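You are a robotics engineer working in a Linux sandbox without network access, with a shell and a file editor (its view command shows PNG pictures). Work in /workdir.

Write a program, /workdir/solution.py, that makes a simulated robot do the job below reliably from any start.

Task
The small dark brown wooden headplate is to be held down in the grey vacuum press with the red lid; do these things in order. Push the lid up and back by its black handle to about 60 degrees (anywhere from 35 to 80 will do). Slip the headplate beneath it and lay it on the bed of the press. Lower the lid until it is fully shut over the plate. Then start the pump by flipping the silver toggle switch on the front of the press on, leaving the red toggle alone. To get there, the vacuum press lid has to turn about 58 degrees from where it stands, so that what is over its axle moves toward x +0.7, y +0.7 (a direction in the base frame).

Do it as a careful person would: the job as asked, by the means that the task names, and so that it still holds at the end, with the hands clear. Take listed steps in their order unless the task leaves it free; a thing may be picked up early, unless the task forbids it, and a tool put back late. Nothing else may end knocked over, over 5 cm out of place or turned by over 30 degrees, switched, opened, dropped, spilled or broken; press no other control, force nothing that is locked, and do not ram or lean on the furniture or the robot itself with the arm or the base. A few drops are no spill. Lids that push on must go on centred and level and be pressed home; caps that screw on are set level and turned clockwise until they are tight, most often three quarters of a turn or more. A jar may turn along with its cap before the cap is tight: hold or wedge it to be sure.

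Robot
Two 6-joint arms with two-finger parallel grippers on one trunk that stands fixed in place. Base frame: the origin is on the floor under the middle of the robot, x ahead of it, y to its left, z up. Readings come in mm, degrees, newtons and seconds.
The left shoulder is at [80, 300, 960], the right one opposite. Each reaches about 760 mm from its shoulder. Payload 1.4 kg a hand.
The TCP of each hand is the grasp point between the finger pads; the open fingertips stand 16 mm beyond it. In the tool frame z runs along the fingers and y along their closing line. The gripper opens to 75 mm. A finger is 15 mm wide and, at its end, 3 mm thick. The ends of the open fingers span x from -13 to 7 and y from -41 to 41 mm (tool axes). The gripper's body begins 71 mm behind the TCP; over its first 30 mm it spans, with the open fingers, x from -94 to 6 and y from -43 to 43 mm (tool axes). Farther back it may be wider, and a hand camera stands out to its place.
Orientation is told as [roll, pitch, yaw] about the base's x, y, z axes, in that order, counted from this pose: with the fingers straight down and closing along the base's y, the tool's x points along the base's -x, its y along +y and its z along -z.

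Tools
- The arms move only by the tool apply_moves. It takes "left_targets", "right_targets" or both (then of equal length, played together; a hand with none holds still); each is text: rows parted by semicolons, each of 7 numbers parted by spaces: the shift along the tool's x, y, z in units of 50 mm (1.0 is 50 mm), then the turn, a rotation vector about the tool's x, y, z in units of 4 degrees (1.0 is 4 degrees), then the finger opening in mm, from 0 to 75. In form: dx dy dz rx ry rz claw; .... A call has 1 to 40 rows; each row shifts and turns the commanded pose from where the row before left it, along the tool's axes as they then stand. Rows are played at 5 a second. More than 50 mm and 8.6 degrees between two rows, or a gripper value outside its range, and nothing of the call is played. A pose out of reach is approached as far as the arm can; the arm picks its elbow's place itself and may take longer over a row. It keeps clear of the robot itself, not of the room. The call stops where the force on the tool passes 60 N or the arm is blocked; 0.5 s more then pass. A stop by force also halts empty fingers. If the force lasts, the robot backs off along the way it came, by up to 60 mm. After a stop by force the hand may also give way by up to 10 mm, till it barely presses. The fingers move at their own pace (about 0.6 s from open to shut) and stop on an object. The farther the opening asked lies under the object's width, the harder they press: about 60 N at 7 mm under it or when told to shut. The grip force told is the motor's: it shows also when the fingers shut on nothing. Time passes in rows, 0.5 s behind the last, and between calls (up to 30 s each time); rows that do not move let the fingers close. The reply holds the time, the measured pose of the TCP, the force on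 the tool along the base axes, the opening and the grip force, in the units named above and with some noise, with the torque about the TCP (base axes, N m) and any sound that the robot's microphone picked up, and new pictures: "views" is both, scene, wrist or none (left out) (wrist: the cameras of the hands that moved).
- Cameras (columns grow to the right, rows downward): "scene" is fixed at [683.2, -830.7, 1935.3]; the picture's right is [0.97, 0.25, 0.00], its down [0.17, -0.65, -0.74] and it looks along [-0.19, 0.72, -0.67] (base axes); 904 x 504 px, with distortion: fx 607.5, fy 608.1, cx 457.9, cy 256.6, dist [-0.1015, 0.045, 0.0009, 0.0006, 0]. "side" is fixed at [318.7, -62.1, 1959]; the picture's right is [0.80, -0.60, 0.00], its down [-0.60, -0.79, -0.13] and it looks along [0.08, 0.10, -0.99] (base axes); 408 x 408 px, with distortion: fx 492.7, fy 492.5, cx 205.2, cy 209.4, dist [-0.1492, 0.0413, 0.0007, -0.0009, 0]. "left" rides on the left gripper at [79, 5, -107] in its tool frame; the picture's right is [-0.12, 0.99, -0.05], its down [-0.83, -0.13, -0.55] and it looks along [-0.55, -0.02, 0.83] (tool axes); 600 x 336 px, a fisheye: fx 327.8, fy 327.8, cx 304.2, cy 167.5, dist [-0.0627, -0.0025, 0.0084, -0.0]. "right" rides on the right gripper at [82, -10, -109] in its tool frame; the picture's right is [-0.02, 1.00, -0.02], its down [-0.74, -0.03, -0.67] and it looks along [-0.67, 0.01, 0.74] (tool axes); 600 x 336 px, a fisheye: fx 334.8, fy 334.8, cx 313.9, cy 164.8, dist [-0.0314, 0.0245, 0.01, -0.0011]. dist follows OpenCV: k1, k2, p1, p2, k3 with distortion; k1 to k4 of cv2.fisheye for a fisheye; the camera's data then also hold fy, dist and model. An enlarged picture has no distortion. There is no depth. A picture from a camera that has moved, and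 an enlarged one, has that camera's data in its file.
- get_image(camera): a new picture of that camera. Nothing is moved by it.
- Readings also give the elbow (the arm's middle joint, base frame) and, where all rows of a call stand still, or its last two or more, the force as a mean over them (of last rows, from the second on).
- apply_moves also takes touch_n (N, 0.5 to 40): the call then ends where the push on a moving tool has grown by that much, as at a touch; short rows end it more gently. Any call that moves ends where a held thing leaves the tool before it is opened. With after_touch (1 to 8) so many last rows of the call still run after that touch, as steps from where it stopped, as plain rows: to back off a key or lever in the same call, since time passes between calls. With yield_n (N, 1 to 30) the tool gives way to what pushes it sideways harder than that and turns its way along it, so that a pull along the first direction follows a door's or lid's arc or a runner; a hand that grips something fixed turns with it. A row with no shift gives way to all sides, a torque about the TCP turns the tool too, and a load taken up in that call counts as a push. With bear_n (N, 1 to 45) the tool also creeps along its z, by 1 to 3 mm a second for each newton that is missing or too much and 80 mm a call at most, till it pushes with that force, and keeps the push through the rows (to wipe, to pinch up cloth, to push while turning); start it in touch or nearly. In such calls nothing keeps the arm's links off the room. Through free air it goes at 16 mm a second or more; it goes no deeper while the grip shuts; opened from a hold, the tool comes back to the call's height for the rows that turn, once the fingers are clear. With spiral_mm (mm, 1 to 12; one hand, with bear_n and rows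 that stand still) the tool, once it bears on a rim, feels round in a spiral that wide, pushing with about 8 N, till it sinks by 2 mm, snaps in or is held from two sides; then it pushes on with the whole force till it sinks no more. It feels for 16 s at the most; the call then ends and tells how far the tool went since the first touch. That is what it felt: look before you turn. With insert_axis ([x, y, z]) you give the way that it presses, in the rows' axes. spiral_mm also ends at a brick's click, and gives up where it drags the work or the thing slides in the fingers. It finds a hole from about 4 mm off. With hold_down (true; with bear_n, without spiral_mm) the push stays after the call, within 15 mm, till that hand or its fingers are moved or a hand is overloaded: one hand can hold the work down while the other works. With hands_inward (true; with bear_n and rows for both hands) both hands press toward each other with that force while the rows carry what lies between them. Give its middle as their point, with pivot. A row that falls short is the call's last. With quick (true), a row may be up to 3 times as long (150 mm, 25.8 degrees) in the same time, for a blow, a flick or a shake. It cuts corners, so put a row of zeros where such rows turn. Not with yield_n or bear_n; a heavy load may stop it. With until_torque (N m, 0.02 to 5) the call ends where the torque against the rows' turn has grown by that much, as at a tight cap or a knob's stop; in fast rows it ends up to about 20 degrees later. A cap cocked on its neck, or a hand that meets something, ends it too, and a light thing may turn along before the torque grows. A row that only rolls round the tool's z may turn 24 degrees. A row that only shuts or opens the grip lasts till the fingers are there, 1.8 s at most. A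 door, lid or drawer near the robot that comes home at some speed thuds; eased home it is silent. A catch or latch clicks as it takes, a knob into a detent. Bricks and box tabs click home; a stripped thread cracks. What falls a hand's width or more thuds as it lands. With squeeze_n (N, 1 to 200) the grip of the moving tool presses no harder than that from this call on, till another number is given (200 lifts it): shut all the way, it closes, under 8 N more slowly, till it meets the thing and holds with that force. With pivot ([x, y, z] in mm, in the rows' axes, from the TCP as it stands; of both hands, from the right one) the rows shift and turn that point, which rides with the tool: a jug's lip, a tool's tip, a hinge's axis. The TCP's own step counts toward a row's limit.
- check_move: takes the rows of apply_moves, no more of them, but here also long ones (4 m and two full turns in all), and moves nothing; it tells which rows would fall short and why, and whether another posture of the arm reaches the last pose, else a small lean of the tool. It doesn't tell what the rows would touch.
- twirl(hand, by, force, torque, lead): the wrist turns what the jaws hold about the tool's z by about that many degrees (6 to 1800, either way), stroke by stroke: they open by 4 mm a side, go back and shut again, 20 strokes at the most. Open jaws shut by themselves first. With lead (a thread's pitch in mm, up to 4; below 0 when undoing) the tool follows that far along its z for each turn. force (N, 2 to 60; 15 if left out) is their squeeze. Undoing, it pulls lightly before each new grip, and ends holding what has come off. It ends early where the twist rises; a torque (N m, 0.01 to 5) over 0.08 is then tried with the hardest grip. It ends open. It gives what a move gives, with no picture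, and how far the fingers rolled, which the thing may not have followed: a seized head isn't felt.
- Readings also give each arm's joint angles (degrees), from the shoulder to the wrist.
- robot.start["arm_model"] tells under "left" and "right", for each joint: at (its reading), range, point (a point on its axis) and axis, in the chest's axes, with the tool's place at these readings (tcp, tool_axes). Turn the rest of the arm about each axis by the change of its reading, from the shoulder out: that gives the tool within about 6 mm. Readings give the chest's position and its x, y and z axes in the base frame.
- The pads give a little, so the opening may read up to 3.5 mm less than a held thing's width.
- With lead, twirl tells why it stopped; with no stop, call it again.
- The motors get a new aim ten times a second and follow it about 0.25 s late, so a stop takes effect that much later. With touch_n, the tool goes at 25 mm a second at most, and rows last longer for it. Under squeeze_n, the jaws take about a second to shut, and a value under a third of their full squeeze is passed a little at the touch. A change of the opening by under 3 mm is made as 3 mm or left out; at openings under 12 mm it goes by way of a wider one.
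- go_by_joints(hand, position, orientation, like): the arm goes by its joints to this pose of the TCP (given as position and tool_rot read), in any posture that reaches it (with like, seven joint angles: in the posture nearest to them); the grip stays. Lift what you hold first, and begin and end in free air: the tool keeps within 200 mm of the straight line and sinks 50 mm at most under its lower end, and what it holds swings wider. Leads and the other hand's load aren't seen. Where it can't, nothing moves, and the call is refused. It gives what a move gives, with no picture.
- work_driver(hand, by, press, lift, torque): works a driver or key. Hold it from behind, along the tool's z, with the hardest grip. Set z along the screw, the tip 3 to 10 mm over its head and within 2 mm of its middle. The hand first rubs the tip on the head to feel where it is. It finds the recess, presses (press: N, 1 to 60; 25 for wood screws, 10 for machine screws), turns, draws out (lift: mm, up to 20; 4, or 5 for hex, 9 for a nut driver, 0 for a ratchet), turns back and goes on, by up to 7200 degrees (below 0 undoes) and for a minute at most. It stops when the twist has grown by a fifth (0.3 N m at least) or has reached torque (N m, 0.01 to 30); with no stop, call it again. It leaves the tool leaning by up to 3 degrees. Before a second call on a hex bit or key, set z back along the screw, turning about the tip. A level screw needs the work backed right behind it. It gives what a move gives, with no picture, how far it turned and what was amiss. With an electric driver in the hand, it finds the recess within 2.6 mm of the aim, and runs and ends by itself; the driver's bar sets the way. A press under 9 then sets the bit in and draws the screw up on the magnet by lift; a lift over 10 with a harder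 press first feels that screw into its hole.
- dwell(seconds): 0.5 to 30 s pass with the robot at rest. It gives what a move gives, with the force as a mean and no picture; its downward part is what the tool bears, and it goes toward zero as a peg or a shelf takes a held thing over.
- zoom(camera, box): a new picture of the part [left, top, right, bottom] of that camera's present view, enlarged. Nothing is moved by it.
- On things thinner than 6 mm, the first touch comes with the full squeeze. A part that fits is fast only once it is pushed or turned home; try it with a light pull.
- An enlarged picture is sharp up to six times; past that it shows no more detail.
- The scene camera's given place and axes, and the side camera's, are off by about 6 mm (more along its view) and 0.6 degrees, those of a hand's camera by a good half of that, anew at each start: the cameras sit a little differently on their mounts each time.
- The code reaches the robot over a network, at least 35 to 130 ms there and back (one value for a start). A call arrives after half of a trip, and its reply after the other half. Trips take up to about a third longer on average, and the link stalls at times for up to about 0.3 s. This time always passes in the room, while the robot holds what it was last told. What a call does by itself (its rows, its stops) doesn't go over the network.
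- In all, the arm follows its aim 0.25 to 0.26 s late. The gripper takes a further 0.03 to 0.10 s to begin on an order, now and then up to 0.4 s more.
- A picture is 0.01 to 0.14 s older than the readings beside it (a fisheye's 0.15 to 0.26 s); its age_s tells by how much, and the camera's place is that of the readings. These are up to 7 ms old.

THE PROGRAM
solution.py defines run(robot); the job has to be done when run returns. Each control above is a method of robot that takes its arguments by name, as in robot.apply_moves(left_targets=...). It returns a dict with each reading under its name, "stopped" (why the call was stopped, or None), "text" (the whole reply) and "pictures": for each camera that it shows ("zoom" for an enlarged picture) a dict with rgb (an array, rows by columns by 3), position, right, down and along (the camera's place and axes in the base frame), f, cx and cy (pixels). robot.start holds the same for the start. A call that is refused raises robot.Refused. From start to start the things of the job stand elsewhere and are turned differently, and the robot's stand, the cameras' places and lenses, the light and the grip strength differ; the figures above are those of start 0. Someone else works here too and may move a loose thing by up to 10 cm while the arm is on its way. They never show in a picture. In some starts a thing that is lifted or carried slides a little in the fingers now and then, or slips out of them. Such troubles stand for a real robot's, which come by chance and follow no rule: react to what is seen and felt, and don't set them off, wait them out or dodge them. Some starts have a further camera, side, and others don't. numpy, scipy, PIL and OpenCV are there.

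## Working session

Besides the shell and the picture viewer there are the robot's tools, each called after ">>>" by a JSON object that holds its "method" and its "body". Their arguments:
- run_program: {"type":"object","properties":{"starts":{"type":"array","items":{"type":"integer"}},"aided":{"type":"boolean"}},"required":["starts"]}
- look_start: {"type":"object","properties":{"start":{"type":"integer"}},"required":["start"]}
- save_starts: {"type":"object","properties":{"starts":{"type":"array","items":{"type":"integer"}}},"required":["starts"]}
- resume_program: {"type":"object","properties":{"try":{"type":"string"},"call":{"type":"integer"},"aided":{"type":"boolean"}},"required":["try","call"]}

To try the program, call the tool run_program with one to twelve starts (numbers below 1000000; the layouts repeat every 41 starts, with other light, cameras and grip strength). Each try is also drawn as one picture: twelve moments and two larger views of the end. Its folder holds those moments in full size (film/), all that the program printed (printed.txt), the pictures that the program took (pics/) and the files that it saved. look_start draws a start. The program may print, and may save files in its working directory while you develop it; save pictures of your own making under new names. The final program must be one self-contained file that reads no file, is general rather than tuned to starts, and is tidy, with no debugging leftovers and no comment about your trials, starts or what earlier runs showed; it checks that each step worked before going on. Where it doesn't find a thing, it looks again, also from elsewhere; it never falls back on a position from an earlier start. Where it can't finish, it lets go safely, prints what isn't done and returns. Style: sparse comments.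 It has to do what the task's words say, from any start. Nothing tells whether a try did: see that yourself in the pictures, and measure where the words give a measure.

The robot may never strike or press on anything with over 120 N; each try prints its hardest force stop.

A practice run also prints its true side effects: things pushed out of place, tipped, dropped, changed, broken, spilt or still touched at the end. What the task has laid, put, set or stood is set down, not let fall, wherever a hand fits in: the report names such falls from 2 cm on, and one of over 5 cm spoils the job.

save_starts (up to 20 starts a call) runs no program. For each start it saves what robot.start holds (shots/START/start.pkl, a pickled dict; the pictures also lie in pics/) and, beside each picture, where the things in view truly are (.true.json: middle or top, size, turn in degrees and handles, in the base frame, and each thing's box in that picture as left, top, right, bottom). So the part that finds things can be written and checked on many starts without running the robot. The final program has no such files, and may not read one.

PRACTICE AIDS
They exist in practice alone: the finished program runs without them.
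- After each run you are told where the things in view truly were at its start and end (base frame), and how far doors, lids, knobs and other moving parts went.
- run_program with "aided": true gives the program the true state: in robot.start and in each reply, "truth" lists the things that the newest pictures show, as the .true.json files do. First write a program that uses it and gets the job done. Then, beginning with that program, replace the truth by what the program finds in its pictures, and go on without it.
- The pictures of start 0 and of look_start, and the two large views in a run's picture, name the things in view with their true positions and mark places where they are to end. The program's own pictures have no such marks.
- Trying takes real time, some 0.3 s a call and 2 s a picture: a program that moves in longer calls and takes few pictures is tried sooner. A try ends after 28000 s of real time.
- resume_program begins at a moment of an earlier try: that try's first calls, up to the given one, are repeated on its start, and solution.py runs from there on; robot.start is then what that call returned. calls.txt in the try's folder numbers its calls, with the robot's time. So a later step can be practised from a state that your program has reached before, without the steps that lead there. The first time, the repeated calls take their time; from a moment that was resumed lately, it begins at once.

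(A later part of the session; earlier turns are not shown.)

```bash
cd /workdir && cat src/f_arm.py src/g_cell.py
```

```text
from e_see import *  # build

STIFFNESS = np.array([80, 80, 80, 10, 10, 10]) * 1000 * np.radians(1)**2
ROW_UNITS = np.array([50, 50, 50, 4, 4, 4])
DOWN = np.diag([-1.0, 1.0, -1.0])


class Setback(Exception):
    """A step went wrong in a way that a new attempt may mend."""


def distance(a, b):
    """Difference of two poses in mm, a degree counting as one."""
    return np.linalg.norm(to_step(inv(a) @ b))


class Arm:
    """Moves one arm. Joint angles are the true ones, and poses are in the press frame."""

    def __init__(self, robot, hand, survey):
        self.robot, self.hand, self.survey = robot, hand, survey
        self.reading = robot.start
        self.chain = Chain(robot.start["arm_model"][hand], np.array(robot.start["chest position"]))
        self.limits = self.chain.low, self.chain.high
        self.aim = self.as_read()
        self.home = self.chain.solve(self.aim)[0]
        self.mount = inv(self.aim) @ View(robot.start["pictures"][hand]).pose
        self.gap, self.load, self.way_out = WIDE, None, None
        self.sightings, self.sighted_at = 0, self.home

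    def read(self, name):
        return self.reading[f"{self.hand}_{name}"]

    def as_read(self):
        rot = Rotation.from_euler("xyz", self.read("tool_rot"), degrees=True).as_matrix()
        return frame(rot @ DOWN, self.read("position"))

    def offsets(self, state=None):
        return self.survey.error((self.hand, "joints"), state)

    def joints(self):
        return self.chain.solve(self.as_read())[0] + self.offsets()

    def lens(self, state=None):
        return self.mount @ from_step(self.survey.error((self.hand, "lens"), state))

    def site(self, state=None):
        """The press in the chain's frame. The reading is taken to be nearly true at the first pose."""
        read, true = self.chain.tool([self.home, self.home + self.offsets(state)])[:, :3, 3]
        stand = from_step(self.survey.error((self.hand, "stand"), state))
        return frame(at=true) @ stand @ frame(at=-read) @ self.survey.press(state)

    def here(self):
        return inv(self.site()) @ self.chain.tool(self.joints())

    def solve(self, poses):
        self.chain.low = self.limits[0] + np.maximum(self.offsets(), 0)
        self.chain.high = self.limits[1] + np.minimum(self.offsets(), 0)
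        return self.chain.solve(self.site() @ poses)

    def balls(self):
        centres, radii = arm_balls(self.chain, self.joints(), hand_balls(self.lens(), WIDE, self.load))
        return carry(inv(self.site()), centres), radii

    def play(self, path):
        """Aims at one set of joint angles after the other."""
        marks = [self.aim]
        for pose in self.chain.tool(np.array(path) - self.offsets()):
            step = to_step(inv(marks[-1]) @ pose)
            parts = int(max(np.linalg.norm(step[:3]) / 40, np.linalg.norm(step[3:]) / 8)) + 1
            marks += [between(marks[-1], pose, (k + 1) / parts) for k in range(parts)]
        rows = [np.r_[to_step(inv(a) @ b) / ROW_UNITS, self.gap] for a, b in zip(marks, marks[1:])]
        for first in range(0, len(rows), 40):
            stopped = self.send(rows[first:first + 40])
            if stopped:
                self.aim = self.as_read()
                if "left the tool" not in stopped:
                    raise Setback(f"the {self.hand} arm was {stopped}")
                if self.load is not None:
                    raise Setback("the headplate slipped")
                done = first + int(re.search(r"\d+|$", stopped).group() or 1)
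                return self.play(self.chain.solve(np.array(marks[done:] or marks[-1:]))[0] + self.offsets())
        self.aim = marks[-1]

    def send(self, rows, **options):
        text = ";".join(" ".join(f"{x:.5f}" for x in row) for row in rows)
        self.reading = self.robot.apply_moves(**{f"{self.hand}_targets": text}, **options)
        return self.reading["stopped"]

    def grip(self, gap, **options):
        self.gap = gap
        if self.send([(0, 0, 0, 0, 0, 0, gap)] * 2, **options):
            self.aim = self.as_read()
        return self.read("finger_gap")

    def pause(self, seconds=0.5):
        self.reading = self.robot.dwell(seconds=seconds)

    def follow(self, path):
        """Plays a path that begins where the arm stands."""
        self.aim = self.as_read()
        self.play(path)

    def line(self, pose, step=12.0):
        here = self.here()
        parts = int(distance(here, pose) / step) + 1
        self.follow(self.solve(np.array([between(here, pose, (k + 1) / parts) for k in range(parts)]))[0])

    def settle(self, pose, tolerance=1.8):
        """Goes straight to a pose in free air, and takes out what friction leaves of the way."""
        self.line(pose)
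        added = np.zeros(6)
        for attempt in range(8):
            miss = to_step(inv(self.here()) @ pose)
            added += miss
            if np.linalg.norm(miss) < tolerance + 0.25 * attempt or np.linalg.norm(added) > 30:
                break
            self.line(pose)
        if distance(self.here(), pose) > tolerance + 4:
            self.line(self.here() @ from_step(miss - added))
            raise Setback(f"the {self.hand} hand is held up")

    def lead(self, q, force):
        """How far the soft joints must be aimed ahead to push with a force, and the give in mm."""
        points = self.chain.tool(q[..., None, :] + 0.01 * np.eye(7, 6))[..., :3, 3]
        slope = (points[..., :6, :] - points[..., 6:, :]) @ self.site()[:3, :3] / 0.01
        ahead = slope @ force / STIFFNESS
        return ahead, (ahead[..., None] * slope).sum(-2)

    def push(self, q, force, pace=12.0):
        aim = np.clip(q + self.lead(q, force)[0], self.chain.low + 1, self.chain.high - 1)
        aim[2] = max(aim[2], 6 - self.chain.crook)
        start = self.chain.solve(self.aim)[0] + self.offsets()
        self.play(np.linspace(start, aim, int(Space.length([start, aim]) / pace) + 2)[1:])

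    def drive(self, poses, contact, stride, most, bearing=np.zeros(3), stray=25.0, easing=0.0, finish=0.0):
        """Moves a load along poses, with the push that makes the point of contact keep up; easing is the push
        (N/mm) that the load is expected to lose. The tool also bears across its way, and with finish it creeps
        up to the end and presses home. Tells the share of the way that was done."""
        path, points = self.solve(poses)[0], carry(poses, contact)
        ways, bearing = unit(np.gradient(points, axis=0)), np.broadcast_to(bearing, points.shape)
        marks = np.r_[0, np.cumsum(np.linalg.norm(np.diff(points, axis=0), axis=1))]
        force, step, before = 0.0, 3.0, None
        for _ in range(90):
            point = carry(self.here(), contact)
            n = np.linalg.norm(points - point, axis=1).argmin()
            done = marks[n] + (point - points[n]) @ ways[n]
            left = marks[-1] - done
            if np.linalg.norm(np.cross(point - points[n], ways[n])) > stray:
                raise Setback(f"the {self.hand} hand slipped off")
            if left < (4 if finish else 2) or force > (finish if finish and left < 9 else most):
                break
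            if before is not None and done < before + 1.2:
                force, step = force + 0.7 + 0.1 * abs(force), max(step / 2, 3)
            elif before is not None:
                give = max(self.lead(path[n], ways[n])[1] @ ways[n], 1.0)
                force += np.clip(0.9 * (before + step - done) / give, -3, 3)
                step = np.clip(2 * (done - before), 3, stride)
            step, before = min(step, max((0.3 if finish else 1) * left, 3)), done
            goal, force = np.abs(marks - done - step).argmin(), force - easing * step
            self.push(path[goal], force * ways[goal] + bearing[goal], 2 + step * 0.8)
        if finish and left < 9:
            self.push(path[-1], finish * ways[-1] + bearing[-1], 4)
        return done / marks[-1]

    def relax(self):
        """Takes the aim back to where the arm is, so that nothing springs when the grip opens."""
        self.push(self.joints(), np.zeros(3))

    def withdraw(self):
        """Leaves a place of contact by way_out, a shift in the tool frame."""
        pose = self.here() @ frame(at=self.way_out)
        try:
            self.line(pose)
        except Setback:
            self.way_out = (inv(self.here()) @ pose)[:3, 3]
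            raise
        self.way_out = None

    def let_go(self):
        """Eases off, frees whatever is between the fingers, and withdraws."""
        self.relax()
        if self.load is None and self.read("finger_gap") > self.gap + 2:
            self.grip(min(self.read("finger_gap") * 1.2 + 6, WIDE))
        self.withdraw()
from f_arm import *  # build

REST = np.array([0.0, -30.0, 105.0, 75.0, 0.0, 0.0])


class Cell:
    """What is known of the press, the plate and the arms, and the means to look and to get about."""

    def __init__(self, robot):
        self.robot, self.survey = robot, Survey()
        self.arms = [Arm(robot, hand, self.survey) for hand in HANDS]
        pictures = robot.start["pictures"]
        self.cameras = {name: View(pictures[name]) for name in ("side", "scene") if name in pictures}
        self.lid, self.lid_doubt = 0.0, 3.0
        self.plate = None
        self.viewpoints = []

    def mask_arms(self, view, arms):
        for arm in arms:
            centres, radii = arm.balls()
            for centre, radius in zip(carry(inv(view.pose) @ self.survey.press(), centres), radii):
                view.hide(centre[None], radius[None] + 8)
        return view

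    def enlarge(self, camera, whole, seen, radius):
        """An enlarged picture of a ball around a point, given in the frame of the camera's whole view."""
        half = np.minimum(whole.focal[0] * radius / np.linalg.norm(seen), whole.size / 2)
        centre = np.clip(whole.pixels(seen), half, whole.size - half)
        box = [int(x) for x in np.r_[centre - half, centre + half]]
        return View(self.robot.zoom(camera=camera, box=box)["pictures"]["zoom"])

    def fixed_view(self, camera, point=(0, 0, 0), radius=300):
        """An enlarged picture, and the press's pose in it as a function of the survey's state."""
        whole, survey = self.cameras[camera], self.survey
        view = self.enlarge(camera, whole, carry(inv(whole.pose) @ survey.press(), point), radius)
        self.mask_arms(view, self.arms)
        return view, lambda state: inv(view.pose @ from_step(survey.error(camera, state))) @ survey.press(state)

    def hand_view(self, arm):
        arm.pause()
        view = View(self.robot.get_image(camera=arm.hand)["pictures"][arm.hand])
        q = arm.joints() - arm.offsets()
        self.survey.loosen(arm.hand, 0.1 + min(Space.length([q, arm.sighted_at]) / 300, 1))
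        arm.sighted_at = q
        self.mask_hand(arm, view)
        return view, lambda state: inv(arm.chain.tool(q + arm.offsets(state)) @ arm.lens(state)) @ arm.site(state)

    def mask_hand(self, arm, view):
        """Checks how the camera sits by the outline of the open fingers, and masks the gripper."""
        body = np.array([(x, y, -72) for x in (-90, 0) for y in range(-60, 61, 30)])
        view.hide(carry(inv(arm.lens()), body), np.full(len(body), 11.0))
        fingers = finger_solids(arm.read("finger_gap"))
        if arm.gap == WIDE and arm.sightings < 4:
            modes = self.survey.modes(lambda state: inv(arm.lens(state)))
            fit = Fit(view, fingers, [], lambda p: {"hand": inv(arm.lens(self.survey.state + modes @ p))}, 6)
            if fit.share > 0.55:
                self.survey.learn(modes, fit)
        for finger in fingers:
            corners = finger.corners
            dense = np.linspace(corners, np.roll(corners, -1, 0), 6, axis=1).reshape(-1, 3)
            outline = view.pixels(carry(inv(arm.lens()), dense[6:-6])).round().astype(np.int32)
            cv2.fillPoly(view.hidden, [outline], 255)
            cv2.polylines(view.hidden, [outline], True, 255, 13)

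    def look(self, source, *where):
        """Takes a picture with an arm or a fixed camera, and lays the press over it."""
        view, pose = self.hand_view(source) if source in self.arms else self.fixed_view(source, *where)
        modes, fits = self.survey.modes(pose), []
        for wide, lid, doubt in ((1, self.lid, self.lid_doubt), (1, 0, 1), (1, 45, 10), (3, self.lid, 3)):

            def place(p):
                press = pose(self.survey.state + wide * modes @ p[:6])
                return {"press": press, "lid": press @ lid_frame(lid + doubt * p[6])}

            fit = Fit(view, PRESS_SOLIDS + LID_SOLIDS, BACKDROP, place, 7)
            fits.append((fit.score - 6 * bool(fits), fit, wide, lid, doubt))
            if fit.share > 0.75:
                break
        _, fit, wide, lid, doubt = max(fits, key=lambda found: found[0])
        if fit.share > 0.55 and fit.found.sum() > 30:
            self.survey.cov += (wide**2 - 1) * modes @ modes.T
            self.survey.learn(wide * modes, fit)
            count, share = fit.support(LID_SOLIDS)
            if count > 20 and share > 0.5:
                self.lid, self.lid_doubt = lid + doubt * fit.p[6], max(doubt * np.sqrt(fit.spread[6, 6]), 0.4)
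            if source in self.arms:
                source.sightings += 1
        return view, pose

    def trace(self, sight, solid, pose, doubt):
        """Fits one solid, expected at a pose in the press frame, in a picture that was looked at."""
        view, press_pose = sight
        modes = self.survey.modes(press_pose)

        def place(p):
            press = press_pose(self.survey.state + modes @ p[:6])
            return {"press": press, "lid": press @ lid_frame(self.lid), solid.part: press @ pose @ from_step(p[6:] * doubt)}

        fit = Fit(view, [solid], FIXTURES, place, 12)
        return fit, modes, pose @ from_step(fit.p[6:] * doubt)

    def spot_plate(self, sight):
        """Seeks the plate on the bench and on the bed in one picture. Tells whether it was seen."""
        view, press_pose = sight
        press = press_pose(self.survey.state)
        poses = {"press": press, "lid": press @ lid_frame(self.lid)}
        spots = plate_spots(view, poses, False) + plate_spots(view, poses, True)
        doubt, best = np.array([7, 7, 0, 0, 0, 6]), None
        for spot in spots + ([] if self.plate is None else [self.plate]):
            fit, modes, pose = self.trace(sight, PLATE_SOLID, spot, doubt)
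            sure = (np.sqrt(np.diag(fit.spread)[6:]) * doubt).max() < 5
            if sure and fit.share > 0.65 and fit.found.sum() >= 15 and (not best or fit.score > best[0].score):
                best = fit, modes, pose
        if best:
            self.survey.learn(best[1], best[0])
            self.plate = best[2]
        return bool(best)

    def space(self, arm, gap=WIDE, load=None, slack=0.0, lid=None, spare=()):
        """The room as an arm has to mind it, but for the spared boxes."""
        site = arm.site()
        fixed = [box for box in ROOM_BOXES + RIM_BOXES + [PUMP_BOX, LITTER_BOX] if box not in spare]
        moving = [box for box in (LID_BOX, DIAPHRAGM_BOX, HANDLE_BOX) if box not in spare]
        boxes = [(site, fixed), (site @ lid_frame(self.lid if lid is None else lid), moving)]
        return Space(arm.chain, hand_balls(arm.lens(), gap, load, slack), boxes)

    def way(self, arm, goal, allowed=None):
        """A clear path for an arm to joint angles, or None."""
        space = self.space(arm, max(arm.gap, arm.read("finger_gap")), arm.load)
        centres, radii = self.other(arm).balls()
        space.other = carry(arm.site(), centres), radii
        if self.plate is not None and arm.load is None:
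            space.boxes.append((arm.site() @ self.plate, [(-PLATE_HALF, PLATE_HALF)]))
        for margin in (28, 18, 11) if arm.sightings > 1 else (45, 32, 22):
            path = space.route(arm.joints(), goal, margin, allowed)
            if path is not None:
                return path[1:]
        return None

    def other(self, arm):
        return self.arms[1 - self.arms.index(arm)]

    def travel(self, arm, goal):
        path = self.way(arm, goal)
        if path is None:
            raise Setback(f"no clear way for the {arm.hand} arm")
        arm.follow(path)

    def rest(self, arm):
        if np.abs(arm.joints() - REST).max() > 8:
            self.travel(arm, REST)

    def go(self, arm, pose, gap):
        """Takes a hand to a pose and an opening, the other arm resting."""
        self.rest(self.other(arm))
        if gap < arm.gap:
            arm.grip(gap)
        self.travel(arm, arm.solve(pose)[0])
        if gap > arm.gap:
            arm.grip(gap)

    def look_at(self, arm, point, ranges=(220, 290, 360), heights=(25, 40, 55), bearings=range(-110, 111, 20)):
        """Looks at a point with a hand's camera, from a place that was not used before."""
        far, height, around, roll = grid(ranges, heights, bearings, range(0, 360, 30))
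        rot = turn(2, around) @ turn(1, 90 + height)
        eyes = point - far[:, None] * rot[..., 2]
        cameras = frame(rot @ turn(2, roll) @ turn(0, -9), eyes)
        poses = cameras @ inv(arm.lens())
        origin = frame(at=-np.asarray(point, float))
        free = cast(FIXTURES, {"press": origin, "lid": origin @ lid_frame(self.lid)}, -rot[..., 2])[0] > far
        cost = np.where(free, np.linalg.norm(arm.solve(poses)[0] - arm.joints(), axis=1) / 80, np.inf)
        for eye in self.viewpoints[-3:]:
            cost += np.maximum(180 - np.linalg.norm(eyes - eye, axis=1), 0) / 50
        _, n = choose(arm, cost, [(self.space(arm), poses, 30 if arm.sightings > 1 else 50)])
        if n is None:
            raise Setback(f"the {arm.hand} hand has no place to look from")
        self.viewpoints.append(eyes[n])
        self.go(arm, poses[n], WIDE)
        return self.look(arm)

    def calibrate(self, arm):
        for _ in range(5):
            if arm.sightings > 1:
                return
            self.look_at(arm, (-140, 60, 30))
        raise Setback(f"the {arm.hand} camera doesn't find the press")


def grid(*axes):
    return [a.ravel() for a in np.meshgrid(*[np.array(axis, float) for axis in axes], indexing="ij")]


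def rate(arm, cost, stages, only_best=False):
    """Costs of candidates. Each stage is a space, a pose for every candidate and the clearance that
    it needs. Being near a limit or an obstacle adds to the cost; what can't be done costs infinity."""
    joints, spare = np.zeros((len(stages), len(cost), 6)), np.full(len(cost), 12.0)
    alive = np.flatnonzero(np.isfinite(cost))
    for q, (space, poses, _) in zip(joints, stages):
        q[alive], left = arm.solve(poses[alive])
        spare[alive] = np.minimum(spare[alive], left)
        alive = alive[left > 1.5]
        alive = alive[space.usable(q[alive])]
    cost, total = cost + (12 - spare) / 5, np.full(len(cost), np.inf)
    alive = alive[np.argsort(cost[alive])]
    for first in range(0, len(alive), 150):
        batch = alive[first:first + 150]
        if only_best and cost[batch[0]] >= total.min():
            break
        room = np.full(len(batch), 14.0)
        for q, (space, _, need) in zip(joints, stages):
            keep = room >= 0
            room[keep] = np.minimum(room[keep], space.clearance(q[batch[keep]]) - need)
        total[batch] = np.where(room >= 0, cost[batch] + (14 - room) / 4, np.inf)
    return total


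def choose(arm, cost, stages):
    """Cost and index of the best candidate; the index is None if there is none."""
    total = rate(arm, cost, stages, True)
    return (total.min(), total.argmin()) if np.isfinite(total).any() else (np.inf, None)
```

```bash
cd /workdir && cat src/h_plan.py
```

```text
from g_cell import *  # build

TIP_GAP = 5.5
TIP = np.array([0.75, 0.0, 20.0])
RETREAT = np.array([0.0, 0.0, -30.0])
Stroke = collections.namedtuple("Stroke", "cost arm bite first last")


def handle_poses(setting, bite):
    """Tool poses with the handle's bar at the fingertips: bite mm deep between them or, with no bite, in the
    notch of the nearly shut tips. A setting is the lid's angle, the place along the bar, and pitch, yaw and roll."""
    angle, along, pitch, yaw, roll = np.moveaxis(setting, -1, 0)
    rot = turn(2, yaw) @ turn(1, 90) @ turn(2, roll)
    corner = 6.25 * np.abs(rot[..., 1, 2]) + 4 * (1 - rot[..., 0, 2])
    seat = frame(rot, np.stack([bite - corner, along, 0 * along], -1) - rot @ TIP)
    return frame(turn(1, pitch), carry(lid_frame(angle), BAR)) @ seat


def handle_gap(bite):
    return TIP_GAP + 1.5 * bite


def rate_handle(cell, arm, settings, bite, opening, free):
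    """Costs and stages of settings at one angle of the lid; free adds the way to and from the bar."""
    angle, along, pitch, yaw, roll = settings.T
    gap = handle_gap(bite) if free else 9
    poses = [handle_poses(settings, bite) @ frame(at=back * RETREAT) for back in ((0, 0.5, 1) if free else (0,))]
    posts = carry(lid_frame(angle[0]), [(BAR[0], y, z) for y in (-POST, POST) for z in (44, 52, 60)])
    room = finger_distance(carry(inv(np.array(poses)), posts), gap).min((0, -1)) - 3.6
    slant = np.abs(angle - pitch + (-45 if opening else 15))
    cost = (slant / 28)**2 + (yaw / 40)**2 + (along / 24)**2 + np.maximum(5 - room, 0) / 2
    good = (room > 1) & (slant < 58 + 3 * bite) & (yaw * np.sign(roll) < 40)
    space = cell.space(arm, gap, slack=5, lid=angle[0], spare=[HANDLE_BOX])
    return np.where(good, cost, np.inf), [(space, pose, 7) for pose in poses]


def plan_stroke(cell, arm, start, end, bite):
    """The best way for an arm to swing the lid between two angles, or None."""
    opening = end > start
    tops = np.column_stack(grid([max(start, end)], range(-24, 25, 8), range(-12, 81, 3), range(-70, 71, 5), (-90, 90)))
    top_costs, top_stages = rate_handle(cell, arm, tops, bite, opening, True)
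    changes = np.column_stack(grid([-abs(end - start)], [0], range(-70, 21, 5), range(-50, 51, 10), [0]))
    strokes = []
    for _ in range(3):
        top_cost, n = choose(arm, top_costs, top_stages)
        if n is None:
            break
        rated = [rate_handle(cell, arm, tops[n] + k * changes, bite, opening, k == 1) for k in (1, 0.7, 0.4, 0.2)]
        costs = np.mean([costs for costs, _ in rated], 0) + np.abs(changes[:, 3]) / 50
        cost, m = choose(arm, costs, [stage for _, stages in rated for stage in stages])
        if m is not None:
            ends = [tops[n], tops[n] + changes[m]]
            strokes.append(Stroke(top_cost + cost, arm, bite, *(ends[::-1] if opening else ends)))
        top_costs[np.linalg.norm((tops - tops[n])[:, 2:], axis=1) < 25] = np.inf
    return min(strokes, key=lambda stroke: stroke.cost, default=None)


def plan_flipping(cell, arm):
    """Cost, tool pose and point of contact for lifting the pump's lever on the side of the shut fingers."""
    side, yaw, pitch, roll = grid((-1, 1), range(-100, 61, 8), range(-16, 41, 4), range(-30, 31, 6))
    rot = turn(2, yaw) @ turn(1, 90 + pitch) @ turn(2, 90 * side + roll)
    face, contact = (np.array(v) * np.c_[side**2, side, side**2] for v in ((-0.12, 1, 0.17), (-5, 9, 4)))
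    poses = frame(rot, carry(lever_frame(-THROW), LEVER_TIP)) @ frame(at=-contact)
    tilt = np.degrees(np.arccos(unit((rot @ face[..., None])[..., 0]) @ turn(1, -10)[:, 2]))
    give = arm.lead(arm.solve(poses)[0], EZ)[1][:, 2]
    space = cell.space(arm, 0, slack=5, spare=[PUMP_BOX, LITTER_BOX])
    stages = [(space, shift(x, 0, z) @ poses, 10) for x, z in ((0, 0), (0, -8), (-35, -8), (0, 30))]
    cost, n = choose(arm, np.where(tilt < 50, (tilt / 15)**2 + give / 2, np.inf), stages)
    return (cost, None, None) if n is None else (cost, poses[n], contact[n])


def plate_grips():
    """Tool poses in the plate's frame that take it by its long sides, and their costs."""
    end, along, lean = grid((0, 180), range(-48, 49, 16), range(-40, 81, 8))
    rot = turn(1, 180 - lean)
    tips = rot @ FINGER_OUTLINE[5:7].T
    at = np.c_[along - 8 * rot[:, 0, 2], 0 * along, 3.5 - PLATE_HALF[2] - tips[:, 2].min(1)]
    return frame(turn(2, end)) @ frame(rot, at), (along / 32)**2 + (lean / 60)**2


GRIPS, GRIP_COSTS = plate_grips()
HOVER, LOW_HOVER = shift(0, 0, 44), shift(0, 0, 16)
Move = collections.namedtuple("Move", "cost arm grip goal sliding")


def lowering(cell, arm, poses, load=None, hover=HOVER):
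    """Stages for setting the fingers, and a load, down on a floor from above."""
    spare = [LITTER_BOX]
    return [(cell.space(arm, WIDE, None, 1000, spare=spare), poses, 7),
            (cell.space(arm, WIDE, load, spare=spare + [BENCH_BOX] + [BODY_BOX] * (load is not None)), poses, 5),
            (cell.space(arm, WIDE, load, spare=spare), frame(at=hover[:3, 3] / 2) @ poses, 6),
            (cell.space(arm, WIDE, load, spare=spare), hover @ poses, 8)]


def plan_laying(cell, arm, grip):
    """Cost, tool pose and hover for laying the plate, held so, as near the middle of the bed as the arm gets.
    Where the lid leaves little room, the plate goes in lower and is let go with one end still raised."""
    for extra, hover, tips, lifts in ((0, HOVER, (0, -6, 6), [0]), (4, LOW_HOVER, (0, -6, 6, -12, 12), (0, 7, 14))):
        x, y, yaw, tip, lift = grid(range(-60, 13, 12), range(-90, 91, 18), range(0, 360, 10), tips, lifts)
        plates = frame(turn(2, yaw) @ turn(1, tip), np.c_[x, y, lift])
        reach = np.abs(plates[:, :3, :3]) @ PLATE_HALF
        plates[:, 2, 3] += reach[:, 2]
        poses = plates @ grip
        keep = (np.abs(np.c_[x, y]) + reach[:, :2] <= BED_HALF).all(1) & (poses[:, 0, 2] > -0.1)
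        keep &= plates[:, 2, 3] < PLATE_HALF[2] + 15
        poses, cost = poses[keep], (np.hypot(x, y) / 16 + np.abs(tip) / 2 + lift)[keep]
        cost, n = choose(arm, cost, lowering(cell, arm, poses, inv(grip), hover))
        if n is not None:
            return cost + extra, poses[n], hover
    return np.inf, None, HOVER


def taking_costs(cell, arm, plates, grip_costs):
    """Table of what each grip costs with the plate at each pose."""
    costs = np.full((len(plates), len(GRIPS)), np.inf)
    tried = np.isfinite(grip_costs)
    poses = (plates[:, None] @ GRIPS[tried]).reshape(-1, 4, 4)
    rated = rate(arm, np.tile(grip_costs[tried], len(plates)), lowering(cell, arm, poses))
    costs[:, tried] = rated.reshape(len(plates), tried.sum())
    return costs


def bench_spots(plate, turns):
    """Poses on the bench, on the plate's side of the press, to which it could be moved."""
    x, y, yaw = grid(range(-150, 101, 25), range(236, 321, 14), turns)
    rot = turn(2, yaw + heading(plate))
    reach = np.abs(rot) @ PLATE_HALF
    fits = (x - reach[:, 0] > -195) & (y + reach[:, 1] < 360) & (y - reach[:, 1] > 204)
    return frame(rot, np.c_[x, y * np.sign(plate[1, 3]), 0 * x + BENCH_Z + PLATE_HALF[2]])[fits]


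def plan_sliding(cell, arm, goal):
    """Cost and tool pose, in the plate's frame, for sliding the plate to goal under the shut fingertips."""
    along, yaw, pitch, roll = grid((-40, -20, 0, 20, 40), range(-120, 121, 10), range(25, 91, 8), range(0, 360, 30))
    rot = turn(2, yaw) @ turn(1, 90 + pitch) @ turn(2, roll)
    tips = carry(frame(rot), [(x, y, 15.5) for x in (-5.5, 7) for y in (-2, 2)])
    lowest = tips[np.arange(len(tips)), tips[..., 2].argmin(1)]
    poses = frame(rot, carry(cell.plate, np.c_[along, 0 * along, 0 * along + PLATE_HALF[2]]) - lowest)
    space = cell.space(arm, 0, slack=14, spare=[LITTER_BOX])
    way = goal[:3, 3] - cell.plate[:3, 3]
    stages = [(space, up @ frame(at=share * way) @ poses, 14) for share in (0, 0.5, 1) for up in (np.eye(4), HOVER)]
    cost, n = choose(arm, np.abs(along) / 30 + np.abs(pitch - 55) / 30, stages)
    return cost, None if n is None else inv(cell.plate) @ poses[n]


def plan_plate(cell):
    """The next move: onto the bed (no goal), or first to a place on the bench from where that can be done."""
    laying, taking, moves = {}, {}, []
    for arm in cell.arms:
        laying[arm] = np.tile([plan_laying(cell, arm, grip)[0] for grip in GRIPS[:len(GRIPS) // 2]], 2)
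    least = min((GRIP_COSTS + costs).min() for costs in laying.values())
    if np.isinf(least):
        return None
    for arm in cell.arms:
        laying[arm] -= least
        taking[arm] = taking_costs(cell, arm, cell.plate[None], GRIP_COSTS)[0]
        total = taking[arm] + laying[arm]
        moves.append(Move(total.min(), arm, GRIPS[total.argmin()], None, False))

    def onward(spots):
        costs = [taking_costs(cell, arm, spots, GRIP_COSTS + laying[arm]).min(1) for arm in cell.arms]
        return np.min(costs, 0) + np.linalg.norm(spots[:, :3, 3] - cell.plate[:3, 3], axis=1) / 150

    if min(move.cost for move in moves) > 7:
        spots = bench_spots(cell.plate, range(-105, 106, 15))
        later = onward(spots)
        spots, later = spots[np.argsort(later)[:60]], np.sort(later)[:60]
        for arm in cell.arms:
            total = taking_costs(cell, arm, spots, taking[arm]) + later[:, None]
            spot, grip = np.unravel_index(total.argmin(), total.shape)
            moves.append(Move(total.min() + 6, arm, GRIPS[grip], spots[spot], False))
    if min(move.cost for move in moves) > 14:
        spots = bench_spots(cell.plate, [0])
        nearer = np.min([taking_costs(cell, arm, spots, GRIP_COSTS).min(1) for arm in cell.arms], 0) + 11
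        later = np.minimum(onward(spots), nearer)
        later[np.linalg.norm(spots[:, :3, 3] - cell.plate[:3, 3], axis=1) < 25] = np.inf
        for spot, arm in itertools.product(np.argsort(later)[:3], cell.arms):
            cost, pose = plan_sliding(cell, arm, spots[spot])
            moves.append(Move(cost + later[spot] + 11, arm, pose, spots[spot], True))
    best = min(moves, key=lambda move: move.cost)
    return best if np.isfinite(best.cost) else None
```

```bash
cd /workdir && cat src/i_job.py src/z_dbg.py
```

```text
from h_plan import *  # build

OPEN_ENOUGH, OPEN_LEAST, SHUT = 50, 35.5, 1.2
OPEN_ENDS = (60, 58, 56, 54, 52, 49, 46, 44, 42, 40, 38, 37, 36)


class Unfinished(Exception):
    """The job can't be taken any further."""


class Job(Cell):
    def attempts(self, count, step, failure):
        """Repeats a step, which tells whether its end is reached, and backs off after each setback."""
        for _ in range(count):
            try:
                if step():
                    return
            except Setback as setback:
                print(f"Trying again: {setback}.")
                self.back_off()
        raise Unfinished(failure)

    def back_off(self):
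        for arm in self.arms:
            try:
                if arm.way_out is not None:
                    arm.let_go()
            except Setback:
                continue

    def find_press(self):
        views = list(self.cameras.values())
        for attempt in range(3):
            self.survey.guess = np.eye(4)
            height = self.arms[0].chain.base[2]
            score, pose = max((search_press(self.mask_arms(view, self.arms), height) for view in views),
                              key=lambda found: found[0])
            if score > 30:
                self.survey.guess = pose
                return
            for arm in self.arms:
                arm.line(shift(-40, 0, 80) @ arm.here())
            views = [View(self.robot.get_image(camera=name)["pictures"][name]) for name in self.cameras]
        raise Unfinished("the press was not found")

    def survey_lid(self):
        for camera in self.cameras:
            self.look(camera, (0, 0, self.lid), 280)

    def raise_hands(self):
        for arm in self.arms:
            here, space = arm.here(), self.space(arm)
            ways = np.array([(x, y, 70) for x in (0, -30, -70, 30) for y in (0, -40, 40)], float)
            path = arm.solve(frame(at=np.multiply.outer(np.linspace(0.15, 1, 7), ways)) @ here)[0]
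            room = np.minimum(space.clearance(path), 35).sum(0) - np.linalg.norm(ways, axis=1) / 4
            arm.follow(path[:, room.argmax()])
        return True

    def best_stroke(self, ends):
        for end, bite in itertools.product(ends, (6, 3, 0)):
            if bite or end < OPEN_ENOUGH:
                strokes = list(filter(None, (plan_stroke(self, arm, self.lid, end, bite) for arm in self.arms)))
                if strokes:
                    return min(strokes, key=lambda stroke: stroke.cost - min(stroke.arm.sightings, 2))
        return None

    def take_handle(self, stroke):
        """Closes the fingertips on the bar, and tells the stroke's first setting for the lid as now seen."""
        arm, setting = stroke.arm, stroke.first.copy()

        def seat(back):
            setting[0] = max(self.lid, 0)
            return handle_poses(setting, stroke.bite) @ frame(at=back * RETREAT)

        self.go(arm, seat(1), handle_gap(stroke.bite))
        arm.settle(seat(1), 3)
        self.look(arm)
        arm.way_out = RETREAT
        for _ in range(4):
            arm.settle(seat(0.6), 3)
            self.look(arm)
            arm.settle(seat(0.25 + stroke.bite / 30), 1.5)
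            arm.line(seat(-0.03), 3)
            if abs((inv(seat(0)) @ arm.here())[1, 3]) < 2.2 + stroke.bite / 3:
                arm.aim = arm.as_read()
                arm.grip(TIP_GAP)
                return setting
        raise Setback("the fingertips missed the handle")

    def swing_lid(self, ends):
        """Swings the lid by its handle to the first of the angles that is in reach. Tells whether one was."""
        stroke = self.best_stroke(ends)
        while stroke and stroke.arm.sightings < 2:
            self.calibrate(stroke.arm)
            stroke = self.best_stroke(ends)
        if stroke is None:
            return False
        arm, settings = stroke.arm, np.linspace(self.take_handle(stroke), stroke.last, 250)
        start, end = settings[[0, -1], 0]
        poses = handle_poses(settings, stroke.bite)
        inward = unit((HINGE - carry(poses, TIP)) * [1, 0, 1])
        arm.push(arm.joints(), 2 * unit(turn(1, settings[0, 2])[:, 0] + inward[0]))
        self.lid_doubt = 8.0
        bearing, finish = (4.5, 0) if end > start else (3, 2)
        share = arm.drive(poses, TIP, 13, 30, bearing * inward, stray=11, easing=0.016, finish=finish)
        self.lid, self.lid_doubt = start + share * (end - start), 2.0
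        arm.let_go()
        self.look(arm)
        return True

    def open_lid(self):
        self.survey_lid()
        if self.lid > OPEN_ENOUGH:
            return True
        ends = [end for end in OPEN_ENDS if end > self.lid + 3 * (self.lid > OPEN_LEAST)]
        return not self.swing_lid(ends) and self.lid > OPEN_LEAST

    def shut_lid(self):
        self.survey_lid()
        if self.lid < SHUT:
            return True
        self.swing_lid([0])
        return False

    def find_plate(self):
        """Looks for the plate with the fixed cameras, then with the hands from several places."""
        for arm in self.arms:
            self.rest(arm)
        for camera in self.cameras:
            if self.spot_plate(self.look(camera, (0, 120, -50), 290)):
                return
        for point in ((-70, 275, -100), (-20, 0, 15), (90, 275, -100), (-70, 275, -100), (0, -275, -100), (-20, 0, 15)):
            for arm in sorted(self.arms, key=lambda arm: np.linalg.norm(carry(arm.site(), point) - arm.chain.base)):
                try:
                    self.calibrate(arm)
                    if self.spot_plate(self.look_at(arm, point)):
                        return
                    break
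                except Setback:
                    continue
        raise Unfinished("the headplate was not found")

    def on_bed(self):
        return self.plate[2, 3] > 0

    def load_plate(self):
        for arm in self.arms:
            if arm.load is not None:
                return self.lay(arm, None)
        self.find_plate()
        if self.on_bed():
            return True
        move = plan_plate(self)
        if move is None:
            raise Unfinished("the headplate is out of reach")
        arm = move.arm
        if arm.sightings < 2:
            self.calibrate(arm)
            return False
        planned = self.plate
        self.go(arm, HOVER @ planned @ move.grip, 0 if move.sliding else WIDE)
        for height in (HOVER, shift(0, 0, 22)):
            arm.settle(height @ self.plate @ move.grip, 2.5)
            self.check_plate(self.look(arm), planned)
        pose = self.plate @ move.grip
        arm.way_out = HOVER[:3, 3] @ pose[:3, :3]
        if move.sliding:
            return self.slide(arm, pose, move.goal)
        arm.settle(shift(0, 0, 14) @ pose, 1.5)
        arm.settle(pose)
        if abs(arm.grip(0, squeeze_n=40) - 2 * PLATE_HALF[1]) > 7:
            raise Setback("the fingers missed the headplate")
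        arm.load = inv(arm.here()) @ self.plate
        arm.load[1, 3] = 0
        arm.withdraw()
        arm.settle(HOVER @ pose, 4)
        return self.lay(arm, move.goal)

    def check_plate(self, sight, planned):
        fit, modes, pose = self.trace(sight, PLATE_SOLID, self.plate, np.array([5, 5, 0, 0, 0, 3]))
        if fit.share < 0.5 or fit.found.sum() < 12 or distance(pose, planned) > 18:
            raise Setback("the headplate is not where it was")
        self.survey.learn(modes, fit)
        self.plate = pose

    def slide(self, arm, pose, goal):
        arm.settle(shift(0, 0, 5) @ pose)
        arm.line(pose)
        arm.push(arm.solve(pose)[0], -6 * EZ)
        way = np.multiply.outer(np.linspace(0, 1, 60), goal[:3, 3] - self.plate[:3, 3])
        arm.drive(frame(at=way) @ pose, 15 * EZ, 20, 14, bearing=-6 * EZ)
        arm.let_go()
        return False

    def check_load(self, arm):
        """Sees whether the plate is still held, and how it sits in the fingers."""
        view, press_pose = self.hand_view(arm)
        if arm.read("finger_gap") < 2 * PLATE_HALF[1] - 8:
            arm.load = None
            raise Setback("the headplate slipped out of the fingers")
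        press, doubt = press_pose(self.survey.state), np.array([5, 0.7, 3, 1.5, 5, 1])
        poses = {"press": press, "lid": press @ lid_frame(self.lid)}
        fit = Fit(view, [PLATE_SOLID], FIXTURES,
                  lambda p: {**poses, "plate": inv(arm.lens()) @ arm.load @ from_step(p * doubt)}, 6)
        if fit.share > 0.5 and fit.found.sum() > 12:
            arm.load = arm.load @ from_step(fit.p * doubt)

    def carry_to(self, arm, pose):
        """Carries the plate level and, if there is such a way, low over the bench."""
        ends = (np.array([arm.here(), pose]) @ arm.load)[:, :3, 3]
        low = np.minimum(ends.min(0) - 3, (-165, -325, BENCH_Z))
        high = np.maximum(ends.max(0) + 3, (200, 325, 130))

        def allowed(tools):
            plates = inv(arm.site()) @ tools @ arm.load
            return (plates[:, 2, 2] > level) & (box_distance(plates[:, :3, 3], (low, high)) < leeway)

        for level, leeway in ((0.9, 0), (0.7, 40), (0.0, 400)):
            path = self.way(arm, arm.solve(pose)[0], allowed)
            if path is not None:
                return arm.follow(path)
        raise Setback("no clear way with the headplate")

    def lay(self, arm, goal):
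        """Sets the plate down at a goal on the bench or, with none, on the bed."""
        self.check_load(arm)
        for _ in range(3):
            load = arm.load
            pose, hover = plan_laying(self, arm, inv(load))[1:] if goal is None else (goal @ inv(load), HOVER)
            if pose is None:
                goal, pose = self.plate, self.plate @ inv(load)
            self.carry_to(arm, hover @ pose)
            self.check_load(arm)
            if distance(load, arm.load) < 5:
                break
        arm.settle(hover @ pose, 3)
        arm.way_out = hover[:3, 3] @ pose[:3, :3]
        arm.settle(shift(0, 0, 10) @ pose, 3)
        arm.line(shift(0, 0, -3) @ pose, 4)
        arm.push(arm.solve(shift(0, 0, -3) @ pose)[0], -2 * EZ)
        arm.relax()
        self.plate, arm.load = flat(pose @ load), None
        arm.grip(WIDE)
        arm.withdraw()
        return False

    def gauge_shows_vacuum(self, arm):
        for _ in range(3):
            whole, pose = self.look_at(arm, GAUGE - 3 * EX, (180, 230, 280), (5, 20, 35), range(-45, 46, 15))
            press = pose(self.survey.state)
            view = self.enlarge(arm.hand, whole, carry(press, GAUGE), 55)
            vacuum = read_gauge(view, inv(view.pose) @ whole.pose @ press)
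            if vacuum is not None:
                return vacuum > 15
        raise Unfinished("the gauge can't be read, so the pump may not be on")

    def start_pump(self):
        plans = [(*plan_flipping(self, arm), arm) for arm in self.arms]
        _, pose, contact, arm = min(plans, key=lambda plan: plan[0] - min(plan[3].sightings, 2) / 2)
        if pose is None:
            raise Unfinished("the pump's switch is out of reach")
        self.calibrate(arm)
        self.go(arm, shift(-35, 0, -8) @ pose, 0)
        arm.way_out = -40 * pose[0, :3]
        for x in (-35, -15):
            arm.settle(shift(x, 0, -8) @ pose, 2.5)
            self.look(arm)
        arm.settle(shift(0, 0, -6) @ pose)
        arm.line(pose)
        arm.aim = arm.as_read()
        arm.drive(frame(at=np.linspace(0, [-3, 0, 21], 20)) @ pose, contact, 14, 45, stray=15)
        arm.let_go()
        return self.gauge_shows_vacuum(arm)

    def leave(self):
        self.back_off()
        for arm in self.arms:
            self.rest(arm)
        return True


def run(robot):
    job = Job(robot)
    try:
        job.find_press()
        job.survey_lid()
        job.attempts(2, job.raise_hands, "the hands are stuck")
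        job.attempts(8, job.open_lid, "the lid is not open")
        job.attempts(14, job.load_plate, "the headplate is not on the bed")
        job.attempts(8, job.shut_lid, "the lid is not shut")
        job.attempts(4, job.start_pump, "the pump is not on")
        print("Done: the headplate is in the shut press and the pump is on.")
    except Unfinished as reason:
        print(f"Not done: {reason}.")
    job.attempts(3, job.leave, "")
import pickle,time,traceback,sys
np.set_printoptions(precision=1,suppress=True,linewidth=200)
_F=open('dbg.txt','w');_S={'n':0,'calls':0,'clock':0,'T':{},'P':None,'job':None,'pics':[]}
def _log(*a): print('%3d %5.1f'%(_S['calls'],_S['clock']),*a,file=_F,flush=True)
def _truth():
    T=_S['T']
    if not T: return ''
    o=''
    if 'vacuum press lid' in T: o+=' [lid %.1f'%T['vacuum press lid']['now']
    if 'vacuum press pump switch' in T: o+=' sw %.0f'%T['vacuum press pump switch']['now']
    if 'walnut headplate' in T and _S['P'] is not None:
        p=T['walnut headplate'];L=inv(_S['P'])@frame(turn(2,p['yaw']),p['centre']);o+=' pl %s %.0f'%(L[:3,3],heading(L))
    return o+']'
class _Robot:
    def __init__(s,r):
        s.r=r;s.start=r.start;s.Refused=r.Refused
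        if 'truth' in r.start:
            T=_S['T']={t['name']:t for t in r.start['truth']}
            L=T['vacuum press lid'];a=unit(L['axis']);R=np.array([[a[1],a[0],0],[-a[0],a[1],0],[0,0,1]]);_S['P']=frame(R,np.array(L['pivot'])-R@HINGE)
    def __getattr__(s,name):
        def call(**k):
            r=getattr(s.r,name)(**k);_S['calls']+=1;_S['clock']=r.get('clock',_S['clock'])
            _S['T'].update({t['name']:t for t in r.get('truth',[])})
            ex=[l for l in r['text'].split('\n') if l and not l.startswith(('left_','right_','chest','clock','left joints','right joints'))]
            if ex and name in('apply_moves','dwell'): _log('   TEXT',ex)
            if name=='apply_moves':
                h='left' if 'left_targets' in k else 'right'
                if np.linalg.norm(r[h+'_ft_force'])>28: _log('   FORCE',r[h+'_ft_force'])
            return r
        return call
_fit=Fit.__init__
def _fit2(s,view,traced,others,place,count,*a,**k):
    _fit(s,view,traced,others,place,count,*a,**k);kind=traced[0].part
    who=sys._getframe(1).f_code.co_name
    if who=='search_press' or (kind=='plate' and sys._getframe(2).f_code.co_name=='spot_plate' and s.share<.4): return
    if not hasattr(view,'dbg'):
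        _S['n']+=1;view.n=_S['n'];view.dbg=(255*(view.rgb[...,::-1]/255.)**.7).astype(np.uint8).copy()
    _log('   fit',view.n,kind,'%.2f'%s.share,int(s.found.sum()),'|p| %.1f'%np.linalg.norm(s.p))
    if s.outline is not None:
        for p,f in zip(view.pixels(s.outline.placed(place(s.p))),s.found): cv2.circle(view.dbg,tuple((p*16).astype(int)),14,((0,255,0) if kind=='press' else (255,255,0)) if f else (255,0,255),-1,cv2.LINE_AA,4)
    cv2.imwrite('f%03d.jpg'%view.n,view.dbg)
Fit.__init__=_fit2
def _wrap(cls,name,before=None,after=None):
    f=getattr(cls,name,None)
    if f is None: return
    def g(s,*a,**k):
        if before: before(s,*a,**k)
        try: r=f(s,*a,**k)
        except Setback as e:
            if name=='settle' or name=='play': _log('  !!',e,to_step(inv(a[0])@s.here()) if name=='settle' else '')
            raise
        if after: after(s,r,*a,**k)
        return r
    setattr(cls,name,g)
_wrap(Arm,'settle',after=lambda s,r,p,*a,**k:_log('  settle',p[:3,3],'miss',to_step(inv(p)@s.here())))
_wrap(Arm,'push',after=lambda s,r,q,f,*a:_log('    push',f,'at',s.here()[:3,3],'off',(s.here()-inv(s.site())@s.chain.tool(q))[:3,3],'F',np.array(s.read('ft_force'))@s.site()[:3,:3],s.read('finger_gap'),_truth()))
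_wrap(Arm,'grip',after=lambda s,r,*a,**k:_log('  grip',a,r))
_wrap(Cell,'travel',after=lambda s,r,arm,*a,**k:_log('  travel',arm.hand,arm.here()[:3,3],arm.joints().round(),_truth()))
_wrap(Job,'carry_to',after=lambda s,r,arm,p:_log('  carry',arm.hand,arm.here()[:3,3],'to',p[:3,3],arm.joints().round(),_truth()))
def _b(s,src,*a,**k): _S['was']=src.here() if src in s.arms else None
_wrap(Cell,'look',_b,lambda s,r,src,*a,**k:_log('  look',getattr(src,'hand',src),'lid %.1f/%.1f'%(s.lid,s.lid_doubt),'' if _S['was'] is None else ('jump',(src.here()-_S['was'])[:3,3],src.offsets()),_truth()))
for _n in('spot_plate','check_plate'): _wrap(Job,_n,after=lambda s,r,*a,**k:_log('  plate',r,None if s.plate is None else (s.plate[:3,3],round(heading(s.plate),1).item()),_truth()))
def _b2(s,arm,*a): _S['was']=arm.load
_wrap(Job,'check_load',_b2,lambda s,r,arm,*a:_log('  load',to_step(inv(_S['was'])@arm.load),(arm.here()@arm.load)[:3,3],_truth()))
_wrap(Job,'best_stroke',after=lambda s,r,*a,**k:_log(' stroke',*(r and (r.arm.hand,r.first,r.last,round(float(r.cost),1)) or [None])))
for _n in('raise_hands','open_lid','load_plate','shut_lid','start_pump','leave','back_off'): _wrap(Job,_n,lambda s,*a,_n=_n:_log(_n.upper(),'cpu %.0f'%time.process_time(),_truth()))
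def _dump(s,*a):
    import copy
    j={k:v for k,v in s.__dict__.items() if k not in('robot','arms','cameras','survey')}
    pickle.dump((j,s.survey.__dict__,[{k:(v if k!='reading' else {a:b for a,b in v.items() if a not in('pictures','truth')}) for k,v in a.__dict__.items() if k not in('robot','survey','chain')} for a in s.arms]),open('s%03d.pkl'%_S['calls'],'wb'))
for _n in('back_off','load_plate'): _wrap(Job,_n,_dump)
_pp=plan_plate
def plan_plate(c,*a):
    m=_pp(c,*a);_log(' plan',m and (round(float(m.cost),1),m.arm.hand,m.grip[:3,3],m.grip[:3,2],None if m.goal is None else (m.goal[:3,3],round(heading(m.goal))),m[4:]));return m
_rg=read_gauge
def read_gauge(*a):
    r=_rg(*a);_log('  gauge',r,_truth());return r
_run=run
def run(robot):
    try: _run(_Robot(robot))
    except Exception: traceback.print_exc(file=_F);_F.flush();raise
    _log('END cpu %.0f'%time.process_time())
```

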